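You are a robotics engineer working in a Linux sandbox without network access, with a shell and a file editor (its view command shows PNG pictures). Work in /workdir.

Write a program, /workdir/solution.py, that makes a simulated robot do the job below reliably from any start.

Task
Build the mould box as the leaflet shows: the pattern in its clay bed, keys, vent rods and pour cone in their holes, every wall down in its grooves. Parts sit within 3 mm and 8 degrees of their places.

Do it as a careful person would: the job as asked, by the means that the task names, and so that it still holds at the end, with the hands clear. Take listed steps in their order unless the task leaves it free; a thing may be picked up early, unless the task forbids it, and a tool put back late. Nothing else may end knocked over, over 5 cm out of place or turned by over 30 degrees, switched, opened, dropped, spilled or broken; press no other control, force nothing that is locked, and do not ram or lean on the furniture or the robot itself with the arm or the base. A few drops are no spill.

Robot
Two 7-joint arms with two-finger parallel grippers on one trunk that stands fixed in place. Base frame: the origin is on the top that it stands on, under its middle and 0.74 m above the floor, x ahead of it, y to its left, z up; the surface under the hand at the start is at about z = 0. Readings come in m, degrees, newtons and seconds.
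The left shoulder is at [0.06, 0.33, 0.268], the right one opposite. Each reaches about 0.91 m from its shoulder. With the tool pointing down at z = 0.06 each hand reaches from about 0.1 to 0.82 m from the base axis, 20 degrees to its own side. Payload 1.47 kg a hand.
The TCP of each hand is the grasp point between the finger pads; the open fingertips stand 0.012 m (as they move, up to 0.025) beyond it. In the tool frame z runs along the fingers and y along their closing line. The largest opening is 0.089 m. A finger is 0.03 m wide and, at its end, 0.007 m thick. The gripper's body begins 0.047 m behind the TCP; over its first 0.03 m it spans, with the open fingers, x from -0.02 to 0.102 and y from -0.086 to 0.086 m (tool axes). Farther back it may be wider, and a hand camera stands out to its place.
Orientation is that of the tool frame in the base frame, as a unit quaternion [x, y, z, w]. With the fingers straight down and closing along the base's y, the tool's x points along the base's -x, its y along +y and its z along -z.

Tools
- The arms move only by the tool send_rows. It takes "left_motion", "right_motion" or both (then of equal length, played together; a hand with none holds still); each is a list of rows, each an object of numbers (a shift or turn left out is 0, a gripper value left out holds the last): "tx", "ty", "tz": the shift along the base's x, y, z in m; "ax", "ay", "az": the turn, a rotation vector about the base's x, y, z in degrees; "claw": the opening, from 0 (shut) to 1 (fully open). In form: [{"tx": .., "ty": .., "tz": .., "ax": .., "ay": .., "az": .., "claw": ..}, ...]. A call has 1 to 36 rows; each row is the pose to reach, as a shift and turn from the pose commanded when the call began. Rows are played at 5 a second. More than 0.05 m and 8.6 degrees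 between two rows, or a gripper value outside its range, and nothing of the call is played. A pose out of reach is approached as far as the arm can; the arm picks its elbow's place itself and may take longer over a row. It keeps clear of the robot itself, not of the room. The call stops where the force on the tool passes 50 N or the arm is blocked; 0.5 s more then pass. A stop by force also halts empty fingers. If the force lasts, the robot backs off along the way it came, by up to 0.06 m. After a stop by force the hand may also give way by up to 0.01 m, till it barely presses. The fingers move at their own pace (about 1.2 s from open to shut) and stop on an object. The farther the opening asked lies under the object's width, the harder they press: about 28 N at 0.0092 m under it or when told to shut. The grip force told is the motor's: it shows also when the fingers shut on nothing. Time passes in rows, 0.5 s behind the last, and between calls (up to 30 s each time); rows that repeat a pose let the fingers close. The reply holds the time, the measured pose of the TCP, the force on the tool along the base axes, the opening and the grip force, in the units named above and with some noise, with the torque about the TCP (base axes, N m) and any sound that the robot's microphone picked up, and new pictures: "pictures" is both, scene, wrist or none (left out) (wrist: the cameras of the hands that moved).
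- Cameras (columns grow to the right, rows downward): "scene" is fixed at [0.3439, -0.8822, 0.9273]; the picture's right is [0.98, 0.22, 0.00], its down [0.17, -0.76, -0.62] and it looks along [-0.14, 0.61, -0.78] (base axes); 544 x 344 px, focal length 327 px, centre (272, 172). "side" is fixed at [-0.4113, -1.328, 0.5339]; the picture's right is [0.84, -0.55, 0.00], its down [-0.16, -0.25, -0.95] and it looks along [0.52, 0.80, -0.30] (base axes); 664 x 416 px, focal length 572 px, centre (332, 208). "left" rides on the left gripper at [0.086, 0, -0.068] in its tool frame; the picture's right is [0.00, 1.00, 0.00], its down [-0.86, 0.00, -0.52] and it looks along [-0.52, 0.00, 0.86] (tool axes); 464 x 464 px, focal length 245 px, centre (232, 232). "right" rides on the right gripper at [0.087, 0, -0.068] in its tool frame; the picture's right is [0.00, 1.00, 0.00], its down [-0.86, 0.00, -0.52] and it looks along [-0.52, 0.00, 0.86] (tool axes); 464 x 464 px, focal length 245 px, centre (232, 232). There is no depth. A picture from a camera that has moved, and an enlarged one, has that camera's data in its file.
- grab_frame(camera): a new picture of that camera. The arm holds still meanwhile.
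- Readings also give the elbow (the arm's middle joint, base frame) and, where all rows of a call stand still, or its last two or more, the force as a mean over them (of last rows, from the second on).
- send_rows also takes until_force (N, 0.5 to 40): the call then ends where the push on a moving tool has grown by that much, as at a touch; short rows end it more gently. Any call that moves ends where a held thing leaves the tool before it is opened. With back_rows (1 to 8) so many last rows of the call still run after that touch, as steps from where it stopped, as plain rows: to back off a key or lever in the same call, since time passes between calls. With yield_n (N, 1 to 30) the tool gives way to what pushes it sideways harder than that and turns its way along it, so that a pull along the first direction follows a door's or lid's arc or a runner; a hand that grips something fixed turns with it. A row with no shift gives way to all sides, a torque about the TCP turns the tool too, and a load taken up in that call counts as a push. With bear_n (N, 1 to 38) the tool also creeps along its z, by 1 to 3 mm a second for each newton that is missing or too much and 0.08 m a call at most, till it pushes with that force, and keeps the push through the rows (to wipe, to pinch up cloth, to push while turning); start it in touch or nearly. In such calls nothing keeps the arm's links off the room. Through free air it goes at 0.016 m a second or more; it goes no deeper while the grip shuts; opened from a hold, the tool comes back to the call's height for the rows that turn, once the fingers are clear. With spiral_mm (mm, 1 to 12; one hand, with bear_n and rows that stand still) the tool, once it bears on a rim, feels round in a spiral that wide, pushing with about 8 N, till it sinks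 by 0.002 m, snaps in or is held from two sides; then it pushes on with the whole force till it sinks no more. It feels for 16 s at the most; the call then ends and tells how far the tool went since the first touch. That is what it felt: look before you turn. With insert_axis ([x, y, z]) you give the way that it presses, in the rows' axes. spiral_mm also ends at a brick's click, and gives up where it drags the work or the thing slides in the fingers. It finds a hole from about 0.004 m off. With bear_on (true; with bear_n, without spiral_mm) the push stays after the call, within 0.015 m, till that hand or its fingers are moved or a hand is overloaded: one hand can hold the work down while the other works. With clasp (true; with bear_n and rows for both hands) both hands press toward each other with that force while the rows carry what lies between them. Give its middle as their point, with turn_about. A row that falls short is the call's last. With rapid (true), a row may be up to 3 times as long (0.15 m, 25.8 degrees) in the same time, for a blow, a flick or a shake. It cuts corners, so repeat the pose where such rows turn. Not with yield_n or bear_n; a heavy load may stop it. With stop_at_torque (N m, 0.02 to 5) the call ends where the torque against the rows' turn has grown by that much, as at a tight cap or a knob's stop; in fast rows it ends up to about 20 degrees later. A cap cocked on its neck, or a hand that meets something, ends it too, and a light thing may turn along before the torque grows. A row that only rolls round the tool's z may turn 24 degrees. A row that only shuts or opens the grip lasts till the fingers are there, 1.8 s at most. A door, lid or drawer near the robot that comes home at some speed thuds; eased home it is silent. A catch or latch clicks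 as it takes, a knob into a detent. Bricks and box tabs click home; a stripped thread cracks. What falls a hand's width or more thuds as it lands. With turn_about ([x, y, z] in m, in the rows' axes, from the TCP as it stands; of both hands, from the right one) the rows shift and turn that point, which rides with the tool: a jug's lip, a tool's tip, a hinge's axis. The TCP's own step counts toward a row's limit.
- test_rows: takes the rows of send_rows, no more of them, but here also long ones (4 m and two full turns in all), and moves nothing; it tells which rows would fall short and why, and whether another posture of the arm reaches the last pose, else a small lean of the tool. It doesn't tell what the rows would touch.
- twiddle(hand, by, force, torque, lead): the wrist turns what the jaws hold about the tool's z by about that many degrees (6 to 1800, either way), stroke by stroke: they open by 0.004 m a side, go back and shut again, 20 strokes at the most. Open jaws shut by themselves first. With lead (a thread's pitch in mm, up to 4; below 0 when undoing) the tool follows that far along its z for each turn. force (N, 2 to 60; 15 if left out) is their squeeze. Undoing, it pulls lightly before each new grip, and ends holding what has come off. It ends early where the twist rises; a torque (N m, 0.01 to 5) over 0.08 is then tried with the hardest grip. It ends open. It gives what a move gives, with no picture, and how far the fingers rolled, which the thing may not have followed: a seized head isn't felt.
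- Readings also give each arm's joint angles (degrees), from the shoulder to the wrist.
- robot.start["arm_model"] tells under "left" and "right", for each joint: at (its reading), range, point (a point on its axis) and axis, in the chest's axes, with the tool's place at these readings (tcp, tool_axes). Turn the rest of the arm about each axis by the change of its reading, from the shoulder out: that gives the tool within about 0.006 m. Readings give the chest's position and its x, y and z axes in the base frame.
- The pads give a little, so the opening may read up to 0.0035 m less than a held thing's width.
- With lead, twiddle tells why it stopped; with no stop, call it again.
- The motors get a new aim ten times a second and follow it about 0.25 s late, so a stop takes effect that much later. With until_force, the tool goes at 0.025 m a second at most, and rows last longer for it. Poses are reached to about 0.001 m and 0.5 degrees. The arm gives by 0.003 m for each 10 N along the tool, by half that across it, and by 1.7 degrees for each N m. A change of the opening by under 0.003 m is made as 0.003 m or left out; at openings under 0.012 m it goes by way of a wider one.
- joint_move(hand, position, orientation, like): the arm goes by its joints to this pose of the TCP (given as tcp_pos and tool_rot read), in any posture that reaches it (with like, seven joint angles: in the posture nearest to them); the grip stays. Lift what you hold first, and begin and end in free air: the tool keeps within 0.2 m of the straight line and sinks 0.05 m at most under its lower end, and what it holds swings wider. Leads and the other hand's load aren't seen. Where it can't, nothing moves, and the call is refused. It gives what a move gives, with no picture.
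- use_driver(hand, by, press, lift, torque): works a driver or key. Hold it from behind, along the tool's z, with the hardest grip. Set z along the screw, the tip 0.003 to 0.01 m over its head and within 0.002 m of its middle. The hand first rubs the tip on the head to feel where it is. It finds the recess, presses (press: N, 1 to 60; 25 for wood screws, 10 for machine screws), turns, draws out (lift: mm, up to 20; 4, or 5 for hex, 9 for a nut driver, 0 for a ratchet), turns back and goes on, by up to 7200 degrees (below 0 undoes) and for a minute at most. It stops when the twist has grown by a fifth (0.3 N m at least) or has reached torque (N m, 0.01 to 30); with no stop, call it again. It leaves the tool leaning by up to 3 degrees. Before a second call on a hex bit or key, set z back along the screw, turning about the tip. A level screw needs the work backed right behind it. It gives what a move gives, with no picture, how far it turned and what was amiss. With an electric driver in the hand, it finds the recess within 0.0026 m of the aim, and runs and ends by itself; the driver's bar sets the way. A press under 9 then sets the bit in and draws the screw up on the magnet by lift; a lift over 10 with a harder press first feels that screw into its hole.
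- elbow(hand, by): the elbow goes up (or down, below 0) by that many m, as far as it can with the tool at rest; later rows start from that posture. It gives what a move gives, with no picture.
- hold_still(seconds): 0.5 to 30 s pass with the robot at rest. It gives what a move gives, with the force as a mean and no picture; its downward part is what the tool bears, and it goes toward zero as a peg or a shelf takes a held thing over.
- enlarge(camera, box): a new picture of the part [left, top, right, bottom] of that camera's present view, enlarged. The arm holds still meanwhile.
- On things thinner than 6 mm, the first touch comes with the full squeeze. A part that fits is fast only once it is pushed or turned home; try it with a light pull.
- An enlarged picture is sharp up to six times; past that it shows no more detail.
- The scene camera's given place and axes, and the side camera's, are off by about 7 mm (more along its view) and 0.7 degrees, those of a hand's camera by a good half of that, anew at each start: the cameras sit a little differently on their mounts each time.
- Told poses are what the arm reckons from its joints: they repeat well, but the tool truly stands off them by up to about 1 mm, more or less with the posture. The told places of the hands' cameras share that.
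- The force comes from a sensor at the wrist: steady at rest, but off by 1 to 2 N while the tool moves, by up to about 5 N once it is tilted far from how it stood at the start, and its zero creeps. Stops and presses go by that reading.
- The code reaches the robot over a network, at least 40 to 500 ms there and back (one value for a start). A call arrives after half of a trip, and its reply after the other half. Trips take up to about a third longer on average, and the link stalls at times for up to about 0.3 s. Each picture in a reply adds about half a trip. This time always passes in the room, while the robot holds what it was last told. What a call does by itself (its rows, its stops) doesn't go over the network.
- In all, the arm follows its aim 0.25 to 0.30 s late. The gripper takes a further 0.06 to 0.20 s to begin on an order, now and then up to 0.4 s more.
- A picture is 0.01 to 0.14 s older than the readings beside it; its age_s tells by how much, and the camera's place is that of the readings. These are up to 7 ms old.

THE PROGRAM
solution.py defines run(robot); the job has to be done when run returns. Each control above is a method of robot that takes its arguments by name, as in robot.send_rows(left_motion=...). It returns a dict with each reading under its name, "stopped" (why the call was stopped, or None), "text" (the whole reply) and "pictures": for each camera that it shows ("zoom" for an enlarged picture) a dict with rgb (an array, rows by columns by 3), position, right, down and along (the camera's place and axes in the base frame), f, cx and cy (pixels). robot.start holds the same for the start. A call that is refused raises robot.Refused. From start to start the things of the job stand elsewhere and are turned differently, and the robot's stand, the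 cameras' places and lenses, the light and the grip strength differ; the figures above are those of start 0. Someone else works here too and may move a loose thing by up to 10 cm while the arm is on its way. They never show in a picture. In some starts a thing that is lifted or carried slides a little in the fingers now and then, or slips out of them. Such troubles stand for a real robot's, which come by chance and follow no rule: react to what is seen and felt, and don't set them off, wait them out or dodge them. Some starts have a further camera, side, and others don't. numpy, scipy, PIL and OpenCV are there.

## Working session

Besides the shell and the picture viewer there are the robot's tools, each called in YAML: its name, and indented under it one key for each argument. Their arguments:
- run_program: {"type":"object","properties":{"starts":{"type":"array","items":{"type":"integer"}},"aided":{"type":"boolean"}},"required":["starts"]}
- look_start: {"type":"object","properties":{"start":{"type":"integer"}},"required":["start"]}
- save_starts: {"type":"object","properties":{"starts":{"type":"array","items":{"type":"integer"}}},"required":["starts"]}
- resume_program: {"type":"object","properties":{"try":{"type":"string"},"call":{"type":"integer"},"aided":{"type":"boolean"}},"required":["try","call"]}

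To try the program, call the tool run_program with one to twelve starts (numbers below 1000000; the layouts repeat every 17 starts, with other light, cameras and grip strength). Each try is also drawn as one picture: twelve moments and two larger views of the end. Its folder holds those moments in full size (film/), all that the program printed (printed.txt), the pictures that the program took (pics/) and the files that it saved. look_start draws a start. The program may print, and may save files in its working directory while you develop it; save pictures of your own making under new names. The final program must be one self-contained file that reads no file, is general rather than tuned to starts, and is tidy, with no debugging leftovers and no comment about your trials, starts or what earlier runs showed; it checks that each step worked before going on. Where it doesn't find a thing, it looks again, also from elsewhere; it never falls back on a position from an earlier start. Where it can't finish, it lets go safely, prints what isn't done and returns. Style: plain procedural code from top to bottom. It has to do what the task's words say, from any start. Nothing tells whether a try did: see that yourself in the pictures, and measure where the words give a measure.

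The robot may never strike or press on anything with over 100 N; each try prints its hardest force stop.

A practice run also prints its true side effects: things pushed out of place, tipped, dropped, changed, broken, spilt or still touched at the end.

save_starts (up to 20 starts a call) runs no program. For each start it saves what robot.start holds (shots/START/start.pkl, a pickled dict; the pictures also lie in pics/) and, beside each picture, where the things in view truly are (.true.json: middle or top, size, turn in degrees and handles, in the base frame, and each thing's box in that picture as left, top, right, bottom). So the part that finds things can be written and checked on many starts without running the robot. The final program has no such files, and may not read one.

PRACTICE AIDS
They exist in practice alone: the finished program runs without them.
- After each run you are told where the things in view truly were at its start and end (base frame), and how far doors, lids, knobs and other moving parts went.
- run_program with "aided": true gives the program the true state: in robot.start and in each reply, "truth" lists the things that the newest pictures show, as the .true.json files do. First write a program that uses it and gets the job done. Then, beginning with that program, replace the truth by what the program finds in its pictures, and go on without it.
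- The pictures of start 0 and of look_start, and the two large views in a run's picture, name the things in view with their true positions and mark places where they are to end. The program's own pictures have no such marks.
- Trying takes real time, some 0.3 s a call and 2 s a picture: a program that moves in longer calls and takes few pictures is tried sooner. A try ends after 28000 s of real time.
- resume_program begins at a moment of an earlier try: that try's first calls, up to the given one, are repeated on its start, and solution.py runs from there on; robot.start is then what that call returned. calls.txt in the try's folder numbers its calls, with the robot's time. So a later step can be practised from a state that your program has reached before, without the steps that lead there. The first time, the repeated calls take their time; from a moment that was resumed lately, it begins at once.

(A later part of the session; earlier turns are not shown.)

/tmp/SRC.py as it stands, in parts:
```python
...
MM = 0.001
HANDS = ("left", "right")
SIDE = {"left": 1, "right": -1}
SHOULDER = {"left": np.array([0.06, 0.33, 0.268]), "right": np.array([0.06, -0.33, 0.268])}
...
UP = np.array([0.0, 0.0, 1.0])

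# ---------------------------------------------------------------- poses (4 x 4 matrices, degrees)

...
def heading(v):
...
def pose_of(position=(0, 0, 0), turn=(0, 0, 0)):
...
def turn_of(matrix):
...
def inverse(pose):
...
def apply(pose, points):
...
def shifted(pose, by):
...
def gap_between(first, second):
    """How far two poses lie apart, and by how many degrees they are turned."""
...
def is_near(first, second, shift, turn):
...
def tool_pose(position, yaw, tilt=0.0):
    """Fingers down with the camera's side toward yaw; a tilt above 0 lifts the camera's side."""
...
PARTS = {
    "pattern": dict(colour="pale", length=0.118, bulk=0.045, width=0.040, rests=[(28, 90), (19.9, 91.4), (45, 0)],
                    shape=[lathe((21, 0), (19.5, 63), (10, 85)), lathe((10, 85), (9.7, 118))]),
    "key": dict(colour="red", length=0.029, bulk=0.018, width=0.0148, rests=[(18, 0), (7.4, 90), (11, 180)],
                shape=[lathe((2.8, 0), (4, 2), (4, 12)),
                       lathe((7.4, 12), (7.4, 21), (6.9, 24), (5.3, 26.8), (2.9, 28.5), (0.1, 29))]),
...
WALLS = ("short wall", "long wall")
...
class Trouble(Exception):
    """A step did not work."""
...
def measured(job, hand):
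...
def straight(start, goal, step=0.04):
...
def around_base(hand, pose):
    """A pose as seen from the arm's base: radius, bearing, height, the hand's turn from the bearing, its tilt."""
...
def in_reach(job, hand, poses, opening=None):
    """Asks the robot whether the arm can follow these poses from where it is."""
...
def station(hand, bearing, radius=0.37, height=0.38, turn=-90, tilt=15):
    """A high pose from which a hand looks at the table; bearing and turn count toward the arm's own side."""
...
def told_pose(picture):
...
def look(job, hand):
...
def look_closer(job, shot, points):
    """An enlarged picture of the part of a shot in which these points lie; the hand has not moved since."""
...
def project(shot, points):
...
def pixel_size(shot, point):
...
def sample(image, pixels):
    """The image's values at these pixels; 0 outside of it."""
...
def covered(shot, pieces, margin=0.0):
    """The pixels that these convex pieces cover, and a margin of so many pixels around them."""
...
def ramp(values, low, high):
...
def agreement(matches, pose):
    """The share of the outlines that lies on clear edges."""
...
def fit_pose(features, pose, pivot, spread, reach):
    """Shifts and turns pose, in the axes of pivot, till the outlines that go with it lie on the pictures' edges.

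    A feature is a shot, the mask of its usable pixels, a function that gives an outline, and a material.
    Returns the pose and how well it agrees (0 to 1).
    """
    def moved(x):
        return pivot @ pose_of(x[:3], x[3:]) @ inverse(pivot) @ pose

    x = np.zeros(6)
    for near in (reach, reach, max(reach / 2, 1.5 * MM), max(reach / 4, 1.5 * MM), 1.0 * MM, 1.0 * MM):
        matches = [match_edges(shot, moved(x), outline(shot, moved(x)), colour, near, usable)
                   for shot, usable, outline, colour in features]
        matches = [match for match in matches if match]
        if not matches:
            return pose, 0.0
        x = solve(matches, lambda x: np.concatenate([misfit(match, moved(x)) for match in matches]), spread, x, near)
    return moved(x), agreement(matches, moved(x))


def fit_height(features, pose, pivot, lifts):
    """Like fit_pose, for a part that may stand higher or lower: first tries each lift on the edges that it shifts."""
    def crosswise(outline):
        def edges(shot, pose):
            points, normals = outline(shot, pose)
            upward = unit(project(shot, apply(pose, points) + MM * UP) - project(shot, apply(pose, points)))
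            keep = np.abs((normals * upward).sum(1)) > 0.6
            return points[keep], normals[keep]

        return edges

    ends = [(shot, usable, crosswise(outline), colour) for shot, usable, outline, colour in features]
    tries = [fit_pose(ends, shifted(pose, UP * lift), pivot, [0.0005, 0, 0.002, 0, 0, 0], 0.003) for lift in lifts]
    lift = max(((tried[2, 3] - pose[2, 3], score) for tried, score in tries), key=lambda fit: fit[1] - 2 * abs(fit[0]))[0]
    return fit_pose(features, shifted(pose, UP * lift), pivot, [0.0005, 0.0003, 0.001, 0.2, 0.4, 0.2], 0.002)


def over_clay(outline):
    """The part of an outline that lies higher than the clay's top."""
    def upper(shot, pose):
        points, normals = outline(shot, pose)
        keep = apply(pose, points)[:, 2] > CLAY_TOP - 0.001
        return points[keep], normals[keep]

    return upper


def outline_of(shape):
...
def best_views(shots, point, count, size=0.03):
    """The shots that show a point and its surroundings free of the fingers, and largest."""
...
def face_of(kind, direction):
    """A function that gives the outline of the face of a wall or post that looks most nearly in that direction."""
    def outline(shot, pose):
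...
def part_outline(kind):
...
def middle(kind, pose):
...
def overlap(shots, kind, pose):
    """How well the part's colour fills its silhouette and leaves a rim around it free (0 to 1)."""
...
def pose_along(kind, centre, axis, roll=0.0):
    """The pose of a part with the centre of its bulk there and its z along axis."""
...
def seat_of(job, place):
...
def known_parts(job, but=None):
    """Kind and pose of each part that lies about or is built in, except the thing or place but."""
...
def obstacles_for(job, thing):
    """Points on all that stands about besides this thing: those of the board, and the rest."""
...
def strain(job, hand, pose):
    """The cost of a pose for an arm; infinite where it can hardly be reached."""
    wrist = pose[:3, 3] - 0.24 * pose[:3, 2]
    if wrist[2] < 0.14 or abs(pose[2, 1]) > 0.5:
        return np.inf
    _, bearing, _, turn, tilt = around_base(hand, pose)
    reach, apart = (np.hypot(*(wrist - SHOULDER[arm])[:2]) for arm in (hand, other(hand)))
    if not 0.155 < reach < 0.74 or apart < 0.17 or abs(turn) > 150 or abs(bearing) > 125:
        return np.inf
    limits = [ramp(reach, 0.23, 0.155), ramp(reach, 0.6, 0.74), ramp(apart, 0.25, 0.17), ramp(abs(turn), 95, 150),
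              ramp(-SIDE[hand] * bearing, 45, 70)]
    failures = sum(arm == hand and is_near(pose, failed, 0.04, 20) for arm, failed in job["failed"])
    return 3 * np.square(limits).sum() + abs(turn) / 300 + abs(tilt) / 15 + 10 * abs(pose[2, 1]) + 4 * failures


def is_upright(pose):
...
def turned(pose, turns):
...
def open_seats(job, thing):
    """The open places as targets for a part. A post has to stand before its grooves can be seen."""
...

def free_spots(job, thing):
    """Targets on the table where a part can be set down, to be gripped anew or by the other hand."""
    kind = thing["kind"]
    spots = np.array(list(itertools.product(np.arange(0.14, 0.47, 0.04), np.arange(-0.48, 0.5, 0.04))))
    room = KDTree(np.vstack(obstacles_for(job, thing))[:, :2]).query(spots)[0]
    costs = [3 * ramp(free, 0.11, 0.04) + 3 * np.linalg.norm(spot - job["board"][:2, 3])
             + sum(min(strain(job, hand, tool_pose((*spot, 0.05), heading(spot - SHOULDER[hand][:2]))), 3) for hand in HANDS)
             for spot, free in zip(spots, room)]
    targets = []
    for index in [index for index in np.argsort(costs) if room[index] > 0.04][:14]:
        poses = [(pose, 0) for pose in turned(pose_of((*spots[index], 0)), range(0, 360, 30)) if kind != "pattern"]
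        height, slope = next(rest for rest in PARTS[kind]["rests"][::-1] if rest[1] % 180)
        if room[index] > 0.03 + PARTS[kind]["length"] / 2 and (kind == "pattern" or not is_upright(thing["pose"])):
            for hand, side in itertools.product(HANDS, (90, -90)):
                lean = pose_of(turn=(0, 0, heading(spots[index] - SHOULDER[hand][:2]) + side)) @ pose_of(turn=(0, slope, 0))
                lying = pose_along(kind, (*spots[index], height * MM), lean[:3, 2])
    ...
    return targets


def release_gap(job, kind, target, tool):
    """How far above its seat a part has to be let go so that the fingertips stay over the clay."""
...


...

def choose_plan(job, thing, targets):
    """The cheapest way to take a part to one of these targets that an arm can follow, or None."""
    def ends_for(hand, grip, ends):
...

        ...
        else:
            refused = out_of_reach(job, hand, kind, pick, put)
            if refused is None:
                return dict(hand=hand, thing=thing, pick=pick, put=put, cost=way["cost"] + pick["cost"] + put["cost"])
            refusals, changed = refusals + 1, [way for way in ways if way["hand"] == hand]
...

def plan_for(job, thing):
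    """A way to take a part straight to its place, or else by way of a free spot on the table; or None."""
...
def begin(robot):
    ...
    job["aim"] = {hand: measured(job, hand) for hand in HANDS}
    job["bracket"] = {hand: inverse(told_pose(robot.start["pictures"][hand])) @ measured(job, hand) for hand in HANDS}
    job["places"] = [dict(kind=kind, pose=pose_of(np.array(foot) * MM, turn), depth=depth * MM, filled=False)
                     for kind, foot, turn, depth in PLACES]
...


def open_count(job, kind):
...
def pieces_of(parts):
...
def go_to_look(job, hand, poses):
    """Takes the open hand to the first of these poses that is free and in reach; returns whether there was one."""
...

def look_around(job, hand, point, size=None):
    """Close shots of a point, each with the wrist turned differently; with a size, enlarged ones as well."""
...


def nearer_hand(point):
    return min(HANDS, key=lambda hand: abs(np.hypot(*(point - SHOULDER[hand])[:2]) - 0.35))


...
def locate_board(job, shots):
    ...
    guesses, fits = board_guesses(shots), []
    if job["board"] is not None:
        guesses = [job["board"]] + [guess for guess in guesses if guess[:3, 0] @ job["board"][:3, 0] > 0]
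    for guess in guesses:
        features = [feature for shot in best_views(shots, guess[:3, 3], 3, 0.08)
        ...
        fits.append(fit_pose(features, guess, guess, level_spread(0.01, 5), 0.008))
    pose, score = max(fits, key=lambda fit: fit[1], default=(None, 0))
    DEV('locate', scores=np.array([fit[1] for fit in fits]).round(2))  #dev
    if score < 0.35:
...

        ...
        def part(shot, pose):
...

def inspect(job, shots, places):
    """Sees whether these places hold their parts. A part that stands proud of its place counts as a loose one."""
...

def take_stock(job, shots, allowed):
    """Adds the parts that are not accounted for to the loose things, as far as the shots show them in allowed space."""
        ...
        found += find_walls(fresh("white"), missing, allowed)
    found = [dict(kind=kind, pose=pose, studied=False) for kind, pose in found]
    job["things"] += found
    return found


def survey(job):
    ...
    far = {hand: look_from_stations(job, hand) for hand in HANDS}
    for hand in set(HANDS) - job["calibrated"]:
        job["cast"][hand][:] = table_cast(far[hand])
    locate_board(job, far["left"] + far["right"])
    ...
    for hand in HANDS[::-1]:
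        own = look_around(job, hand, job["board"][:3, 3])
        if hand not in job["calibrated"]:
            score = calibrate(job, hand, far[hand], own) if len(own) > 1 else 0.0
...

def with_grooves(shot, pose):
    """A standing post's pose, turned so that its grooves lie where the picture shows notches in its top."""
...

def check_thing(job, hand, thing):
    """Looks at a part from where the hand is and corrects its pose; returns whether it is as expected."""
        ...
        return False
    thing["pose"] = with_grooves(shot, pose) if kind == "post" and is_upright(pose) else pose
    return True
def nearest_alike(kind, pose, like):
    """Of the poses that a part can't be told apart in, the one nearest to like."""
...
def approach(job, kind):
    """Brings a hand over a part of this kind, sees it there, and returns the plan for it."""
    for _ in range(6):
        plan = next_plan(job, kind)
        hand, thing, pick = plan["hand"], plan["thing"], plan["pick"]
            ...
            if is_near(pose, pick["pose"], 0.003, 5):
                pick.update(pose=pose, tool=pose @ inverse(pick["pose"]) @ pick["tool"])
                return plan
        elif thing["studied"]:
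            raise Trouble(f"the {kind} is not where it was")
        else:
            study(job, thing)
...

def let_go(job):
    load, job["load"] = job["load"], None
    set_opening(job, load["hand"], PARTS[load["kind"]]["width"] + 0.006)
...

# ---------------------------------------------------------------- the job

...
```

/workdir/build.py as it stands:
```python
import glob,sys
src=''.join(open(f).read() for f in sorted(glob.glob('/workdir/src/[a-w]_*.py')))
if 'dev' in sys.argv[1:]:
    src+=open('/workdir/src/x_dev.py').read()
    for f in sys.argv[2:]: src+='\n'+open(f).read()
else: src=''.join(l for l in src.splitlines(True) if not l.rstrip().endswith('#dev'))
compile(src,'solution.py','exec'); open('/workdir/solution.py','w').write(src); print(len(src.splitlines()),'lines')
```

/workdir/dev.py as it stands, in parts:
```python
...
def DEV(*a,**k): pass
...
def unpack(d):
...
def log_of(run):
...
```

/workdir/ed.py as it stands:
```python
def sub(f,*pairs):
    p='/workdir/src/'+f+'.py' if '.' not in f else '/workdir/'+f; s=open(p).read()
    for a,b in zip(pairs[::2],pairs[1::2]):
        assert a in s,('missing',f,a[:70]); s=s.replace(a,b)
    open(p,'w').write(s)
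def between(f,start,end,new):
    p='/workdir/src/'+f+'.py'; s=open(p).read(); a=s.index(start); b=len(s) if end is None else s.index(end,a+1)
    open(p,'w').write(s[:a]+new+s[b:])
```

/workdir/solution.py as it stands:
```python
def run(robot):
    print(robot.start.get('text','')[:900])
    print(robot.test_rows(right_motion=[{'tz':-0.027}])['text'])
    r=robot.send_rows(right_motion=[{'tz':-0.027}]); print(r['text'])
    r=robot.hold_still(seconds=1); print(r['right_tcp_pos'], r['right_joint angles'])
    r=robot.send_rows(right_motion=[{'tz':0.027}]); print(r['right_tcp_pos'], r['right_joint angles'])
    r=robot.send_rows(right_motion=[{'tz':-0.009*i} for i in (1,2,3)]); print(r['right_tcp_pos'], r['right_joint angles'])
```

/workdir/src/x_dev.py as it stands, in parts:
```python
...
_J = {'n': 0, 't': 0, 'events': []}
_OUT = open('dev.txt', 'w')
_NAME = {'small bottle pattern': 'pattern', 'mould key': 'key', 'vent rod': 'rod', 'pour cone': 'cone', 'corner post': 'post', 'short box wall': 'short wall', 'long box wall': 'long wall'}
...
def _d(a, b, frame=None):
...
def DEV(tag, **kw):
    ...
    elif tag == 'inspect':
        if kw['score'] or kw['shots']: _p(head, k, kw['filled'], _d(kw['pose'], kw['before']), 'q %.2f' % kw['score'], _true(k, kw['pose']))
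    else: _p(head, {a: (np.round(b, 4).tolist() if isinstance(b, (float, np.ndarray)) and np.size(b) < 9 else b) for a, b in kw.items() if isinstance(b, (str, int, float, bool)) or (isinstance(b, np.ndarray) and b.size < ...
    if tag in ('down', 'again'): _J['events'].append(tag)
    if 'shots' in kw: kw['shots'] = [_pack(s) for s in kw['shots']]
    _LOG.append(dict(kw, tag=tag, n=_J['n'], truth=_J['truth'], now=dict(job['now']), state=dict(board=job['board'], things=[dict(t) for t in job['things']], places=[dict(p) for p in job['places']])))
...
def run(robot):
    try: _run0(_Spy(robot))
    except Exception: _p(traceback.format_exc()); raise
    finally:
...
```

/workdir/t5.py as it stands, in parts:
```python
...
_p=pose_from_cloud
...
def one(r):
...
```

```bash
cd /workdir && grep -h notches runs/013*/dev.txt | cut -c1-90 | head -40; grep -h -E "inspect" runs/013_start7/dev.txt | cut -c1-150 | tail -40
```

```text
[215 t320] notches {'values': [2.200000047683716, 2.4700000286102295, 0.05000000074505806,
[228 t356] notches {'values': [2.5899999141693115, 2.5999999046325684, 0.09000000357627869
[232 t360] notches {'values': [0.09000000357627869, 2.0199999809265137, 1.649999976158142,
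[236 t364] notches {'values': [2.359999895095825, 0.6000000238418579, 0.05999999865889549,
[248 t384] notches {'values': [2.680000066757202, 2.4600000381469727, 0.03999999910593033,
[252 t388] notches {'values': [0.10000000149011612, 0.07999999821186066, 1.679999947547912
[256 t392] notches {'values': [0.6299999952316284, 2.490000009536743, 0.05000000074505806,
[268 t410] notches {'values': [1.649999976158142, 2.2799999713897705, 0.09000000357627869,
[272 t414] notches {'values': [0.09000000357627869, 1.909999966621399, 1.649999976158142, 
[276 t415] notches {'values': [1.8600000143051147, 1.7300000190734863, 0.05000000074505806
[288 t437] notches {'values': [2.3399999141693115, 2.6600000858306885, 0.05999999865889549
[615 t925] notches {'values': [0.14000000059604645, 1.7400000095367432, 1.5499999523162842
[619 t927] notches {'values': [1.9700000286102295, 1.440000057220459, 0.019999999552965164
[631 t947] notches {'values': [2.4600000381469727, 2.509999990463257, 0.10000000149011612,
[636 t956] notches {'values': [2.0999999046325684, 2.390000104904175, 0.019999999552965164
[649 t982] notches {'values': [1.8899999856948853, 2.1700000762939453, 0.05000000074505806
[654 t988] notches {'values': [0.05999999865889549, 1.0399999618530273, 1.5800000429153442
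[658 t990] notches {'values': [1.0499999523162842, 1.4700000286102295, 0.01999999955296516
[670 t1010] notches {'values': [1.9500000476837158, 2.549999952316284, 0.07000000029802322
[674 t1015] notches {'values': [0.05000000074505806, 0.019999999552965164, 1.8500000238418
[678 t1020] notches {'values': [0.6600000262260437, 2.25, 0.07000000029802322, 0.059999998
[690 t1041] notches {'values': [2.0299999713897705, 1.600000023841858, 0.03999999910593033
[715 t1059] notches {'values': [2.4000000953674316, 2.450000047683716, 0.05999999865889549
[727 t1078] notches {'values': [2.0399999618530273, 1.6699999570846558, 0.0700000002980232
[733 t1091] notches {'values': [1.8200000524520874, 1.7100000381469727, 0.2099999934434890
[745 t1112] notches {'values': [1.0299999713897705, 1.8200000524520874, 0.1400000005960464
[750 t1121] notches {'values': [2.9000000953674316, 0.05999999865889549, 0.090000003576278
[754 t1125] notches {'values': [2.75, 2.6700000762939453, 0.029999999329447746, 0.05999999
[766 t1145] notches {'values': [1.6100000143051147, 1.5199999809265137, 0.1000000014901161
[771 t1156] notches {'values': [0.05000000074505806, 0.05000000074505806, 1.51999998092651
[777 t1167] notches {'values': [1.4900000095367432, 0.9200000166893005, 0.0500000007450580
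[790 t1191] notches {'values': [1.840000033378601, 2.240000009536743, 0.10000000149011612,
[199 t319] notches {'values': [0.05000000074505806, 0.029999999329447746, 0.86000001430511
[203 t321] notches {'values': [0.8100000023841858, 2.509999990463257, 0.05999999865889549,
[216 t348] notches {'values': [1.4900000095367432, 2.5299999713897705, 0.05999999865889549
[220 t351] notches {'values': [2.059999942779541, 2.0999999046325684, 0.03999999910593033,
[232 t370] notches {'values': [2.559999942779541, 2.559999942779541, 0.07999999821186066, 
[236 t376] notches {'values': [2.430000066757202, 0.05000000074505806, 0.02999999932944774
[240 t378] notches {'values': [0.8700000047683716, 2.2300000190734863, 0.03999999910593033
[252 t396] notches {'values': [1.6299999952316284, 2.2899999618530273, 0.03999999910593033
[478 t771] inspect post True [0.4, 0.0, -1.5] [-0.0, 0.2, 0.0] q 0.96 true-est [0.3, -0.2, 1.1] tilt 0
[478 t771] inspect post True [-0.2, -0.1, -0.5] [0.0, -0.1, 0.0] q 0.93 true-est [0.8, 0.2, 0.1] tilt 0
[478 t771] inspect post True [-0.3, -0.2, -0.9] [0.1, -0.1, -0.0] q 0.80 true-est [0.4, -0.3, 0.5] tilt 0
[478 t771] inspect short wall True [-0.1, -0.2, -0.1] [-0.0, -0.3, -0.1] q 0.96 true-est [0.9, -0.4, 0.1] tilt 0
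[478 t771] inspect short wall True [-0.2, 0.0, -0.6] [-0.1, 0.3, 0.2] q 0.98 true-est [0.2, -0.1, 0.6] tilt 0
[478 t771] inspect long wall True [0.1, 0.1, 0.2] [-0.0, 0.1, 0.0] q 0.97 true-est [1.0, -0.0, -0.2] tilt 0
[478 t771] inspect long wall True [-0.0, -0.1, 0.0] [-0.0, -0.2, 0.1] q 0.98 true-est [-22.1, -121.6, -0.0] tilt 0
[543 t866] inspect pattern True [-0.4, -0.1, 0.7] [-0.0, -0.1, 0.1] q 0.95 true-est [0.4, 0.3, -1.2] tilt 90
[543 t866] inspect key True [-0.3, 0.2, 1.1] [-0.0, 0.0, -0.0] q 0.94 true-est [0.2, -0.2, -0.6] tilt 0
[543 t866] inspect key True [-0.7, 0.1, 1.5] [-0.0, -0.0, -0.0] q 0.97 true-est [0.4, 0.1, -1.0] tilt 0
[543 t866] inspect key True [-1.1, 0.6, 0.6] [-0.0, 0.0, -0.0] q 0.95 true-est [0.1, -0.0, -0.1] tilt 0
[543 t866] inspect key True [-1.1, 0.0, 1.7] [0.0, -0.1, -0.0] q 0.97 true-est [0.4, -0.1, -1.2] tilt 0
[543 t866] inspect rod False [-1.1, -0.5, 12.8] [-0.1, 0.0, 0.0] q 0.84 true-est [0.7, -0.2, -12.8] tilt 0
[543 t866] inspect rod False [-1.0, -0.2, 13.5] [-0.0, 0.1, -0.0] q 0.85 true-est [-0.0, 0.1, -13.5] tilt 0
[543 t866] inspect cone True [0.4, 0.0, 1.6] [-0.1, 0.3, 0.0] q 0.84 true-est [-0.9, 0.3, -1.6] tilt 0
[543 t866] inspect post True [-0.1, 0.2, -0.4] [0.1, 0.1, 0.2] q 0.92 true-est [-0.3, 0.4, 0.0] tilt 0
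[543 t866] inspect post True [-0.4, 0.1, -0.3] [-0.0, -0.3, -0.0] q 0.93 true-est [0.7, -0.9, -0.1] tilt 0
[543 t866] inspect post True [0.1, -0.4, -1.1] [0.2, -0.0, 0.0] q 0.94 true-est [0.3, -0.2, 0.7] tilt 0
[543 t866] inspect post True [-0.2, -0.8, -0.3] [0.3, 0.2, -0.1] q 0.90 true-est [0.0, 0.7, -0.1] tilt 0
[543 t866] inspect short wall True [0.3, 0.1, 0.9] [-0.1, -0.0, -0.4] q 0.92 true-est [-0.0, -0.6, -0.9] tilt 0
[543 t866] inspect short wall True [-0.1, -0.0, -0.7] [-0.1, 0.1, 0.1] q 0.93 true-est [-0.3, -0.8, 0.7] tilt 0
[543 t866] inspect long wall True [0.0, -0.0, 0.6] [0.1, -0.1, -0.1] q 0.97 true-est [0.4, -0.1, -0.6] tilt 0
[543 t866] inspect long wall True [-0.4, -0.4, 0.1] [0.1, 0.1, 0.2] q 0.98 true-est [-22.0, -121.5, -0.1] tilt 0
[583 t938] inspect rod True [-0.1, -0.2, 0.0] [-0.0, 0.0, 0.0] q 0.83 true-est [-0.4, -0.1, -0.0] tilt 0
[608 t974] inspect pattern True [-0.3, 0.6, -0.5] [0.0, 0.1, 0.4] q 0.96 true-est [0.3, 0.3, -0.2] tilt 90
[608 t974] inspect key True [-0.6, 0.3, 0.5] [-0.0, -0.1, 0.0] q 0.98 true-est [0.5, -0.1, 0.0] tilt 0
[608 t974] inspect key True [-1.4, 0.2, 1.2] [-0.0, -0.0, 0.0] q 0.98 true-est [0.5, 0.0, -0.7] tilt 0
[608 t974] inspect key True [-0.3, 0.6, -1.1] [-0.0, -0.0, -0.0] q 0.87 true-est [-0.2, 0.9, 1.6] tilt 0
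[608 t974] inspect key True [-1.3, 0.8, 0.4] [0.0, -0.1, 0.0] q 0.99 true-est [0.4, -0.1, 0.1] tilt 0
[608 t974] inspect rod False [-0.5, 0.9, 15.7] [-0.0, 0.1, -0.0] q 0.89 true-est [0.5, -0.4, -15.7] tilt 0
[608 t974] inspect rod False [-0.8, 0.4, 14.0] [0.0, -0.0, -0.0] q 0.84 true-est [-0.1, -0.3, -14.0] tilt 0
[608 t974] inspect cone True [-0.2, 0.0, 1.6] [-0.1, -0.1, 0.0] q 0.87 true-est [-0.5, 0.1, -1.6] tilt 0
[608 t974] inspect post True [-0.3, 0.2, -0.5] [0.0, 0.0, 0.2] q 0.91 true-est [-0.2, 0.2, 0.1] tilt 0
[608 t974] inspect post False [0.7, 0.1, -2.6] [-0.0, 0.5, 0.0] q 0.95 true-est [-0.0, 0.6, 2.2] tilt 0
[608 t974] inspect post True [-0.2, 0.2, -1.4] [-0.1, -0.0, 0.0] q 0.95 true-est [0.4, 0.2, 1.0] tilt 0
[608 t974] inspect post True [-0.8, -0.6, -0.7] [0.2, -0.4, -0.0] q 0.79 true-est [-0.1, -0.2, 0.3] tilt 0
[608 t974] inspect short wall True [-0.6, 0.0, -0.2] [-0.0, -0.6, -0.1] q 0.95 true-est [0.6, -0.9, 0.2] tilt 0
[608 t974] inspect short wall True [0.2, -0.0, -2.2] [-0.2, 0.4, 0.4] q 0.98 true-est [-0.3, 0.5, 2.2] tilt 0
[608 t974] inspect long wall True [0.2, 0.1, -0.7] [0.0, 0.2, 0.2] q 0.99 true-est [0.5, 0.4, 0.7] tilt 0
[608 t974] inspect long wall True [0.1, -0.2, -0.4] [0.0, -0.3, 0.4] q 0.97 true-est [-22.9, -121.5, 0.4] tilt 0
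```

```bash
cd /workdir && cp -r src src_v2 && cat > p1.py <<'E'
from ed import *
sub('e_fit','''    return moved(x), agreement(matches, moved(x))
''','''    return pose_of(moved(x)[:3, 3], turn_of(moved(x))), agreement(matches, moved(x))
''')
between('e_fit','def fit_height','def over_clay','''def fit_height(features, pose, pivot, lifts):
    """Like fit_pose, for a part that may stand higher or lower: first tries each lift on the edges that it shifts."""
    def telling(outline):
        def edges(shot, pose):
            points, normals = outline(shot, pose)
            upward = project(shot, apply(pose, points) + MM * UP) - project(shot, apply(pose, points))
            shift = np.abs((normals * upward).sum(1))
            keep = (shift > 0.6 * np.linalg.norm(upward, axis=1)) & (shift * pixel_size(shot, pose[:3, 3]) > 0.25 * MM)
            return points[keep], normals[keep]

        return edges

    ends = [(shot, usable, telling(outline), colour) for shot, usable, outline, colour in features]
    tries = [fit_pose(ends, shifted(pose, UP * lift), pivot, [0.0005, 0, 0.002, 0, 0, 0], 0.003) for lift in lifts]
    lift = max(((tried[2, 3] - pose[2, 3], score) for tried, score in tries), key=lambda fit: fit[1] - 2 * abs(fit[0]))[0]
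    return fit_pose(features, shifted(pose, UP * lift), pivot, [0.0005, 0.0003, 0.001, 0.2, 0.4, 0.2], 0.002)


''')
E
python3 p1.py; cat > t11.py <<'E'
from dev import *
np.set_printoptions(linewidth=200,suppress=True,precision=1)
for run in ('013_start7','013_start0','013_start12'):
    L=log_of(run); print(run,len(L))
    for l in L:
        if l['tag']=='held' and l['n']<420:
            close=unpack(l['shots'][0]); kind=l['kind']; tool=close['tool']
            outlines = [outline_of(PARTS[kind]["shape"])] + [face_of(kind, UP)] * (kind in WALLS) + [face_of(kind, tool[:3, 0])] * (kind == "post")
            features = [(close, close["free"] | True, outline, PARTS[kind]["colour"]) for outline in outlines]
            pose,score=fit_height(features,l['before'],l['pivot'],-np.arange(0,0.03,0.004))
            d=(pose[2,3]-l['before'][2,3])*1000; d0=(l['pose'][2,3]-l['before'][2,3])*1000
            if abs(d-d0)>.3 or abs(d)>2: print('held',l['n'],kind,round(d,1),round(d0,1),round(score,2))
    for l in [l for l in L if l['tag']=='final'][:2]:
        shots=[unpack(s) for s in l['shots']]; job=dict(l['state'],things=[]); job['board']=pose_of(job['board'][:3,3],turn_of(job['board']))
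        for p in job['places']: p['filled']=True
        out=[]
        for place in job['places']:
            kind, seat = place["kind"], seat_of(job, place)
            others = pieces_of(part for part in known_parts(job, place) if kind not in WALLS or part[0] != "post")
            features = [(shot, shot["free"] & ~covered(shot, others, 1.0), over_clay(part_outline(kind)), PARTS[kind]["colour"]) for shot in shots]
            pose, score = fit_height(features, seat, pose_of(middle(kind, seat)), np.arange(0, place["depth"] + 0.002, 0.004))
            out.append(f"{kind[:3]} {(pose[2,3]-seat[2,3])*1000:.1f}/{score:.2f}")
        print('final',l['n'],out)
E
python3 t11.py
```

```text
013_start7 311
final 347 ['pat 0.2/0.94', 'key 2.0/0.92', 'key 2.8/0.94', 'key -0.5/0.91', 'key 1.7/0.94', 'rod -0.0/0.87', 'rod -0.2/0.91', 'con 4.3/0.82', 'pos -0.8/0.86', 'pos -1.7/0.93', 'pos -1.2/0.92', 'pos -1.0/0.92', 'sho 0.1/0.96', 'sho -0.6/0.98', 'lon -0.1/0.97', 'lon 0.5/0.98']
final 478 ['pat 0.3/0.97', 'key 1.0/0.90', 'key 2.4/0.99', 'key -0.4/0.93', 'key 0.9/0.99', 'rod -0.1/0.83', 'rod -0.1/0.85', 'con 2.4/0.83', 'pos -0.2/0.91', 'pos -1.5/0.96', 'pos -0.5/0.93', 'pos -1.0/0.78', 'sho -0.2/0.95', 'sho -0.6/0.98', 'lon 0.2/0.97', 'lon 0.0/0.98']
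013_start0 337
held 243 post -24.5 -24.5 0.85
held 299 short wall -5.2 -5.3 0.97Traceback (most recent call last):
  File "/workdir/t11.py", line 4, in <module>
    L=log_of(run); print(run,len(L))
  File "/workdir/dev.py", line 65, in log_of
    return pickle.load(open(run+'/log.pkl','rb'))
                       ~~~~^^^^^^^^^^^^^^^^^^^^^
FileNotFoundError: [Errno 2] No such file or directory: 'runs/013_start12/log.pkl'
```

```bash
cd /workdir && grep -E "^\[(23[0-9]|24[0-9]|29[0-9]|30[0-9]|31[0-9]) " runs/013_start0/dev.txt | cut -c1-200; grep -h '!!' runs/01[13]*/dev.txt | cut -c1-200 | head -20
```

```text
[230 t356] plan post right cost 0.8 [0.62, 49.42, 0.08, 39.73, 0.0] -> [0.29, 51.41, 0.09, -91.85, 0.0]  play 12 cpu 33
[232 t360] check [0.2, 1.0, 0.0] [0.0, 0.0, 2.3] q 0.91 true-est [0.2, -0.7, 0.0] tilt 0
[232 t360] notches {'values': [0.09000000357627869, 2.0199999809265137, 1.649999976158142, 0.05999999865889549]}
[234 t360] plan post right cost 0.4 [0.62, 49.47, 0.08, -48.02, 0.0] -> [0.35, 16.23, 0.09, 33.33, 0.0]  play 12 cpu 33
[236 t364] check [-0.1, -0.8, -0.0] [0.0, 0.0, 0.3] q 0.90 true-est [0.3, 0.0, 0.0] tilt 0
[236 t364] notches {'values': [2.359999895095825, 0.6000000238418579, 0.05999999865889549, 0.09000000357627869]}
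[239 t371] gripped 0.026 27.6 [-0.3, 0.0, 0.1] [-0.2, -0.2, -0.1]
[243 t377] held [-0.2, -0.4, -24.5] [-0.4, 0.1, -0.0] q 0.86 true-est [0.3, -0.5, -0.2] tilt 1
[243 t377] board [-0.1, -0.6, 0.0] [0.0, 0.0, -0.0] q 0.83
[245 t381] put post short 0.4 [0.8, 0.1, 0.4] [-0.1, 0.1, -0.3] [0.3, -0.4, 0.8] 
[248 t384] inspect post True [0.2, -0.0, -1.2] [-0.0, 0.0, -0.0] q 0.87 true-est [-0.2, -0.3, 0.8] tilt 0
[248 t384] notches {'values': [2.680000066757202, 2.4600000381469727, 0.03999999910593033, 0.03999999910593033]}
[290 t437] plan short wall right cost 3.5 [0.41, 77.65, 0.08, -10.34, 0.0] -> [0.23, 51.81, 0.1, -2.68, 0.0]  play 12 cpu 36
[292 t441] check [-0.2, -0.6, 0.0] [0.0, 0.0, -0.1] q 0.96 true-est [0.6, 0.5, 0.0] tilt 0
[295 t447] gripped 0.006 27.1 [0.7, 0.3, 0.2] [-0.0, 0.0, -0.0]
[299 t452] held [-0.1, 0.1, -5.3] [-0.0, 0.1, 0.0] q 0.97 true-est [0.6, 0.5, 0.4] tilt 0
[299 t452] board [-0.1, 0.9, 0.0] [0.0, 0.0, 0.4] q 0.89
[301 t460] put short wall short -0.6 [-0.1, -0.0, -0.6] [0.3, 0.1, -0.1] [0.5, 0.1, 0.4] 
[304 t463] inspect short wall True [-0.3, 0.1, -1.6] [0.0, -0.2, 0.0] q 0.97 true-est [1.3, 0.7, 1.6] tilt 0
[306 t463] plan short wall right cost 5.6 [0.44, 81.87, 0.08, -14.55, 0.0] -> [0.32, 12.6, 0.1, 36.88, 0.0]  play 12 cpu 37
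[308 t468] check [-0.0, -0.3, 0.0] [0.0, 0.0, -0.2] q 0.98 true-est [0.4, 0.3, 0.0] tilt 0
[311 t473] gripped 0.006 26.7 [-0.0, -0.2, -0.5] [-0.0, -0.2, 0.2]
[315 t479] held [-0.3, 0.2, -0.5] [-0.1, -0.1, -0.3] q 0.79 true-est [-0.1, -0.5, 0.7] tilt 0
[315 t479] board [0.5, -0.1, 0.0] [0.0, 0.0, -0.0] q 0.91
[317 t487] put short wall short -0.5 [0.2, 0.5, -0.5] [-0.1, -0.0, -0.1] [0.1, -0.5, 0.6] 
   !! 413 stopped in row 7 (right hand): the held thing left the tool; the commanded pose is now the measured one ['heard: thud'] [0.236, -0.0209, 0.2194]
   !! 646 stopped in row 10 (left hand): it sank and bears again, or is held from two sides; the commanded pose is now the measured one [] [0.2919, 0.0557, 0.0951]
   !! 213 stopped in row 10 (right hand): it sank and bears again, or is held from two sides; the commanded pose is now the measured one [] [0.4566, -0.0925, 0.0922]
   !! 271 stopped in row 10 (left hand): it sank and bears again, or is held from two sides; the commanded pose is now the measured one [] [0.4383, -0.2133, 0.0912]
```

```bash
cd /workdir && cat > p2.py <<'E'
from ed import *
# ---- planning
sub('g_plan','limits = [ramp(reach, 0.23, 0.155),','limits = [ramp(reach, 0.25, 0.18),',
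'''    failures = sum(arm == hand and is_near(pose, failed, 0.04, 20) for arm, failed in job["failed"])
''','''    failures = sum(is_near(pose, failed, 0.04, 20) + 0.4 * (is_near(pose, failed, 0.04, 180) and pose[:3, 2] @ failed[:3, 2] > 0.97)
                   for arm, failed in job["failed"] if arm == hand)
''')
between('g_plan','def free_spots','def release_gap','''def standing_at(kind, spot):
    """The poses in which a part may be stood on a spot of the table."""
    return [] if kind == "pattern" else turned(pose_of((*spot[:2], 0)), range(0, 360, 30))


def lying_at(kind, spot):
    """The poses in which a part may be laid on a spot of the table: along or across the way to an arm's base."""
    height, slope = next(rest for rest in PARTS[kind]["rests"][::-1] if rest[1] % 180)
    axes = [(pose_of(turn=(0, 0, heading(spot - SHOULDER[hand][:2]) + side)) @ pose_of(turn=(0, slope, 0)))[:3, 2]
            for hand, side in itertools.product(HANDS, range(0, 360, 90))]
    return [pose for axis in axes for pose in turned(pose_along(kind, (*spot, height * MM), axis), (0, 180))]


def on_table(poses, cost):
    return [dict(place=None, pose=pose, depth=0.0, cost=cost, memory={}) for pose in poses]


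def free_spots(job, thing):
    """Targets on the table where a part can be set down, to be gripped anew or by the other hand."""
    kind = thing["kind"]
    spots = np.array(list(itertools.product(np.arange(0.14, 0.47, 0.04), np.arange(-0.48, 0.5, 0.04))))
    room = KDTree(np.vstack(obstacles_for(job, thing))[:, :2]).query(spots)[0]
    costs = [3 * ramp(free, 0.11, 0.04) + 3 * np.linalg.norm(spot - job["board"][:2, 3])
             + sum(min(strain(job, hand, tool_pose((*spot, 0.05), heading(spot - SHOULDER[hand][:2]))), 3) for hand in HANDS)
             for spot, free in zip(spots, room)]
    targets = []
    for index in [index for index in np.argsort(costs) if room[index] > 0.04][:20]:
        targets += on_table(standing_at(kind, spots[index]), costs[index])
        if room[index] > 0.03 + PARTS[kind]["length"] / 2 and (kind == "pattern" or not is_upright(thing["pose"])):
            targets += on_table(lying_at(kind, spots[index]), costs[index] + 12)
    return targets


def leads_on(job, thing, target):
    """Whether a part that is set down at a target can be taken on from there: to its place, or onto its foot."""
    if target["place"]:
        return True
    if "leads on" not in target["memory"]:
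        kind, moved = thing["kind"], dict(thing, pose=target["pose"])
        later = dict(job, things=[moved if another is thing else another for another in job["things"]])
        onward = open_seats(later, moved)
        if not is_upright(moved["pose"]):
            onward += on_table(standing_at(kind, middle(kind, moved["pose"])), 0.0)
        target["memory"]["leads on"] = choose_plan(later, moved, onward, in_earnest=False) is not None
    return target["memory"]["leads on"]


''')
sub('g_plan','''def choose_plan(job, thing, targets):
    """The cheapest way to take a part to one of these targets that an arm can follow, or None."""''',
'''def choose_plan(job, thing, targets, in_earnest=True):
    """The cheapest way to take a part to one of these targets, or None. In earnest, the robot is asked about it."""''',
'''        else:
            refused = out_of_reach(job, hand, kind, pick, put)
''','''        elif in_earnest and not leads_on(job, thing, put):
            put["cost"] = np.inf
        else:
            refused = out_of_reach(job, hand, kind, pick, put) if in_earnest else None
''')
# ---- job
between('h_job','def look_around','def nearer_hand','''def look_around(job, hand, point, size=None, back=0.05):
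    """Close shots of a point, each with the wrist turned differently; with a size, enlarged ones as well.

    The hand stands back from the point by so much, which makes the camera look at it more from the side.
    """
    offset, side, shots = point - SHOULDER[hand], SIDE[hand], []
    radius, bearing = np.clip(np.hypot(*offset[:2]), 0.25, 0.58), max(side * heading(offset), -58)
    for turn in (-110, 0, 110):
        poses = [station(hand, bearing, radius, height, turn, 0) for height in (0.2, 0.28)]
        if go_to_look(job, hand, [shifted(pose, by * pose[:3, 0]) for pose in poses for by in (back, -0.04)]):
            shots.append(look(job, hand))
            if size:
                shots.append(look_closer(job, shots[-1], point + size * np.vstack([np.eye(3), -np.eye(3)])))
    return shots


''')
sub('h_job','''    if job["board"] is not None:
        guesses = [job["board"]] + [guess for guess in guesses if guess[:3, 0] @ job["board"][:3, 0] > 0]
''','''    if job["board"] is not None:
        guesses = [job["board"]] + [guess for guess in guesses if guess[:3, 0] @ job["board"][:3, 0] > 0]
''','''    pose, score = max(fits, key=lambda fit: fit[1], default=(None, 0))
    DEV('locate\'''','''    pose, score = max(fits, key=lambda fit: fit[1] + 0.1 * (fit is fits[0]) * (job["board"] is not None), default=(None, 0))
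    DEV('locate\'''')
between('h_job','def inspect','def take_stock','''def with_grooves(shots, pose):
    """A standing post's pose, turned so that its grooves lie where the shots show notches in its top."""
    def tone(shot, side, points):
        return np.log(sample(shot["rgb"], project(shot, apply(side, [(x * MM, y * MM, 0.088) for x, y in points]))) + 8)

    def notch(shot, side):
        face = np.median(tone(shot, side, [(0, 0), (3, 0), (9, 8), (9, -8), (3, 5), (3, -5)]), axis=0)
        return np.linalg.norm(tone(shot, side, itertools.product((8, 9.5, 11), (-1.8, 0, 1.8))) - face, axis=1).mean()

    sides, shots = turned(pose, (0, 90, 180, 270)), best_views(shots, apply(pose, [0, 0, 0.088]), 3, 0.013) or shots
    notches = [np.median([notch(shot, side) for shot in shots]) for side in sides]
    DEV('notches', values=np.round(notches, 2).astype(float))  #dev
    return sides[np.minimum(notches, np.roll(notches, -1)).argmax()]


def seen_in(job, shots, place):
    """The pose of the part that the shots show in a place; None if there is none. What is hidden is as believed."""
    kind, seat = place["kind"], seat_of(job, place)
    others = pieces_of(part for part in known_parts(job, place) if kind not in WALLS or part[0] != "post")
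    features = [(shot, shot["free"] & ~covered(shot, others, 1.0), over_clay(part_outline(kind)), PARTS[kind]["colour"])
                for shot in shots]
    if sum(sample(usable, project(shot, apply(seat, outline(shot, seat)[0]))).mean()
           for shot, usable, outline, _ in features) < 0.3:
        DEV('unseen', kind=kind)  #dev
        return seat if place["filled"] else None
    if not place["filled"] and overlap(shots, kind, seat) < 0.08:
        return None
    pose, score = fit_height(features, seat, pose_of(middle(kind, seat)), np.arange(0, place["depth"] + 0.002, 0.004))
    DEV('inspect', shots=shots if len(shots) == 1 else [], kind=kind, before=seat, pose=pose, score=score)  #dev
    if score < (0.35 if place["filled"] else 0.5):
        return None
    return with_grooves(shots, pose) if kind == "post" else pose


def sits_right(job, place, pose, slack=0.003):
    seat = seat_of(job, place)
    return pose is not None and pose[2, 3] - seat[2, 3] < slack and is_near(pose, seat, 2 * slack, 6)


def inspect(job, shots, places):
    """Sees whether these places hold their parts. A part that stands proud of its place counts as a loose one."""
    for place in places:
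        pose = seen_in(job, shots, place)
        place["filled"] = sits_right(job, place, pose, 0.005 if place["filled"] else 0.003)
        if pose is not None and not place["filled"]:
            plumb = min(turned(seat_of(job, place), (0, 90, 180, 270)), key=lambda side: gap_between(side, pose)[1])
            job["things"].append(dict(kind=place["kind"], pose=shifted(plumb, pose[:3, 3] - plumb[:3, 3]), studied=True))
            DEV('proud', kind=place["kind"])  #dev


''')
between('h_job','def with_grooves(shot, pose)','def check_thing','')
sub('h_job','with_grooves(shot, pose) if kind == "post" and is_upright','with_grooves([shot], pose) if kind == "post" and is_upright',
'''    found = [dict(kind=kind, pose=pose, studied=False) for kind, pose in found]
    job["things"] += found
    return found
''','''    things = []
    for kind, pose in found:
        seated = [place for place in job["places"] if place["kind"] == kind != "post" and not place["filled"]
                  and sits_right(job, place, nearest_alike(kind, pose, seat_of(job, place)))]
        if seated:
            seated[0]["filled"] = True
        else:
            things.append(dict(kind=kind, pose=pose, studied=False))
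    job["things"] += things
    return things
''',
'''        own = look_around(job, hand, job["board"][:3, 3])
''','''        own = look_around(job, hand, job["board"][:3, 3], back=0.05 if hand in job["calibrated"] else -0.04)
''',
'''    for hand in set(HANDS) - job["calibrated"]:
''','''    if not all(far.values()):
        raise Trouble("a hand can't look at the table")
    for hand in set(HANDS) - job["calibrated"]:
''',
'''                pick.update(pose=pose, tool=pose @ inverse(pick["pose"]) @ pick["tool"])
                return plan
''','''                pick.update(pose=pose, tool=pose @ inverse(pick["pose"]) @ pick["tool"])
                if in_reach(job, hand, straight(job["aim"][hand], shifted(pick["tool"], -0.004 * UP), 0.01)):
                    return plan
                job["failed"].append((hand, pick["tool"]))
''','for _ in range(6):\n        plan = next_plan','for _ in range(10):\n        plan = next_plan')
between('h_job','''    let_go(job)
    place["filled"], shot''','# ------------------------------------------------------'+'---------- the job','''    felt_home = measured(job, hand)[2, 3] < home[2, 3] + gap + 0.002
    let_go(job)
    place["filled"] = True
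    if not (felt_home and sits_right(job, place, seen_in(job, [look(job, hand)], place))):
        place["filled"], job["setbacks"][kind] = felt_home, job["setbacks"][kind] + 0.5
        inspect(job, look_around(job, hand, middle(kind, target["pose"])), [place])
        DEV('doubt', filled=place["filled"])  #dev
        if not place["filled"] and sum(thing["kind"] == kind for thing in job["things"]) < open_count(job, kind):
            raise Trouble(f"the {kind} is not in its place")


''')
sub('h_job','''    job["bracket"] = {hand: inverse(told_pose(robot.start["pictures"][hand])) @ measured(job, hand) for hand in HANDS}
''','''    job["bracket"] = {hand: inverse(told_pose(robot.grab_frame(camera=hand)["pictures"][hand])) @ job["aim"][hand]
                      for hand in HANDS}
''')
sub('x_dev',"_p(head, k, kw['filled'], _d(","_p(head, k, _d(",
"    if tag in ('down', 'again'): _J['events'].append(tag)\n","    if tag in ('down', 'again', 'doubt', 'proud', 'trouble'): _J['events'].append(tag)\n",
"    if 'shots' in kw: kw['shots']","    if _J['events'].count('trouble') > _ABORT or _J['n'] > _CALLS: raise _Abort()\n    if 'shots' in kw: kw['shots']",
"_OUT = open","_ABORT, _CALLS = 2, 800\nclass _Abort(BaseException): pass\n_OUT = open",
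"    except Exception: _p(","    except _Abort: print('ABORTED (dev)')\n    except Exception: _p(",
"        if kw['score'] or kw['shots']:","        if kw['shots'] or abs(kw['pose'][2, 3] - kw['before'][2, 3]) > .002 or kw['score'] < .7:")
E
python3 p2.py && python3 build.py dev && cat t5.py && cat > t12.py <<'E'
from dev import *
np.set_printoptions(linewidth=200,suppress=True,precision=2)
L=log_of('013_start1')
fx=[l for l in L if l['tag']=='survey'][0]['fixtures'].astype(float)
def out_of_reach(*a): return None
import dev; dev.out_of_reach=out_of_reach
for n in (93,139,196):
  l=[l for l in L if l['tag']=='study' and l['n']==n][0]
  job=dict(l['state'],fixtures=fx,failed=[],working='left'); job['things']=[dict(t) for t in job['things']]
  for thing in [t for t in job['things'] if t['kind']=='key' and not is_upright(t['pose'])]:
    p0=thing['pose']
    for i in range(4):
        t=time.time(); p=plan_for(job,thing)
        if not p: print('none');break
        print(n,i,p['hand'],round(p['cost'],1),around_base(p['hand'],p['pick']['tool']),around_base(p['hand'],p['put']['tool']),p['put']['pose'][:3,3],p['put']['pose'][:3,2],round(time.time()-t,1))
        if p['put']['place']: break
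        thing['pose']=p['put']['pose']
    thing['pose']=p0
E
python3 t12.py
```

```text
1716 lines
from dev import *
from multiprocessing import Pool
import io,contextlib
import dev
SC=[]
_p=pose_from_cloud
def _q(*a):
    r=_p(*a); SC.append(round(r[1],2)); return r
dev.pose_from_cloud=_q
def one(r):
  out=io.StringIO()
  with contextlib.redirect_stdout(out):
    L=log_of(r); l=[l for l in L if l['tag']=='stations'][int(sys.argv[1])]; shots=[unpack(s) for s in l['shots']]
    if r.startswith('011'):
        M=pickle.load(open('mounts011.pkl','rb'))
        for s in shots: s['pose']=s['told']@M[int(r[9:]),s['hand']]
    heights=find_fixtures(shots,l['board']); allowed=heights<0.03
    print('==',r)
    for kind in list(PARTS)[:5]:
        n=sum(p[0]==kind for p in PLACES); SC.clear()
        F=find_coloured(shots,kind,n,allowed)
        C=[compare(kind,p,l['truth']) for p in F]
        print(kind,len(F),'/',n,'max',max([np.abs(c[0]).max() for c in C]+[0]),[c for c in C if np.abs(c[0]).max()>2.5 or c[1]>5],SC[-n-2:],end='; ')
    print()
    print([(k[0],compare(k,p,l['truth'])[0]) for k,p in find_walls(shots,{k:2 for k in WALLS},allowed)])
if __name__=='__main__':
    cv2.setNumThreads(1)
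    for o in Pool(4).map(one,sys.argv[2:]): print(o,end='')
93 0 right 20.3 [  0.26 -14.08   0.03  -7.01  -0.  ] [ 0.63 50.68  0.03 90.09  0.  ] [0.47 0.15 0.01] [-0.77  0.63  0.  ] 0.6
93 1 right 14.8 [  0.63  51.65   0.03  89.13 -35.  ] [ 0.6  51.68  0.03 68.32 55.  ] [0.42 0.16 0.  ] [0. 0. 1.] 1.2
93 2 left 1.1 [  0.4  -25.28   0.04  -4.72   0.  ] [  0.53 -51.02   0.08  52.57  -0.  ] [ 0.39 -0.08  0.04] [0. 0. 1.] 0.7
139 0 right 20.3 [  0.26 -14.08   0.03  -7.01  -0.  ] [ 0.63 50.68  0.03 90.09  0.  ] [0.47 0.15 0.01] [-0.77  0.63  0.  ] 0.5
139 1 right 14.8 [  0.63  51.65   0.03  89.13 -35.  ] [ 0.6  51.68  0.03 68.32 55.  ] [0.42 0.16 0.  ] [0. 0. 1.] 1.2
139 2 right 1.6 [ 0.61 53.7   0.04  6.3   0.  ] [  0.36  43.33   0.08 -41.83   0.  ] [ 0.32 -0.08  0.04] [0. 0. 1.] 0.7
139 0 right 20.6 [  0.3   59.29   0.03 -14.33   0.  ] [  0.63  50.68   0.03 -89.91  -0.  ] [0.47 0.15 0.01] [-0.77  0.63  0.  ] 0.6
139 1 right 14.8 [  0.63  51.65   0.03  89.13 -35.  ] [ 0.6  51.68  0.03 68.32 55.  ] [0.42 0.16 0.  ] [0. 0. 1.] 1.2
139 2 right 1.6 [ 0.61 53.7   0.04  6.3   0.  ] [  0.36  43.33   0.08 -41.83   0.  ] [ 0.32 -0.08  0.04] [0. 0. 1.] 0.7
196 0 right 22.0 [  0.26 -14.08   0.03  -7.01  -0.  ] [  0.59  56.95   0.03 -84.93   0.  ] [0.36 0.17 0.01] [ 0.88 -0.47  0.  ] 0.4
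196 1 left 14.8 [  0.37 -27.98   0.03   0.   -35.  ] [  0.41  23.03   0.03 -53.03  55.  ] [0.46 0.48 0.  ] [0. 0. 1.] 0.8
196 2 left 1.7 [ 0.43 20.56  0.04 -5.56  0.  ] [  0.49 -57.72   0.08  59.22   0.  ] [ 0.32 -0.08  0.04] [0. 0. 1.] 0.4
196 0 left 18.6 [  0.38 -20.02   0.03 -13.96   0.  ] [  0.44 -23.06   0.03 -16.16  -0.  ] [0.47 0.15 0.01] [-0.77  0.63  0.  ] 1.0
196 1 right 14.8 [  0.63  51.65   0.03  89.13 -35.  ] [ 0.6  51.68  0.03 68.32 55.  ] [0.42 0.16 0.  ] [0. 0. 1.] 1.2
196 2 right 1.6 [ 0.61 53.7   0.04  6.3   0.  ] [  0.36  43.33   0.08 -41.83   0.  ] [ 0.32 -0.08  0.04] [0. 0. 1.] 0.7
```

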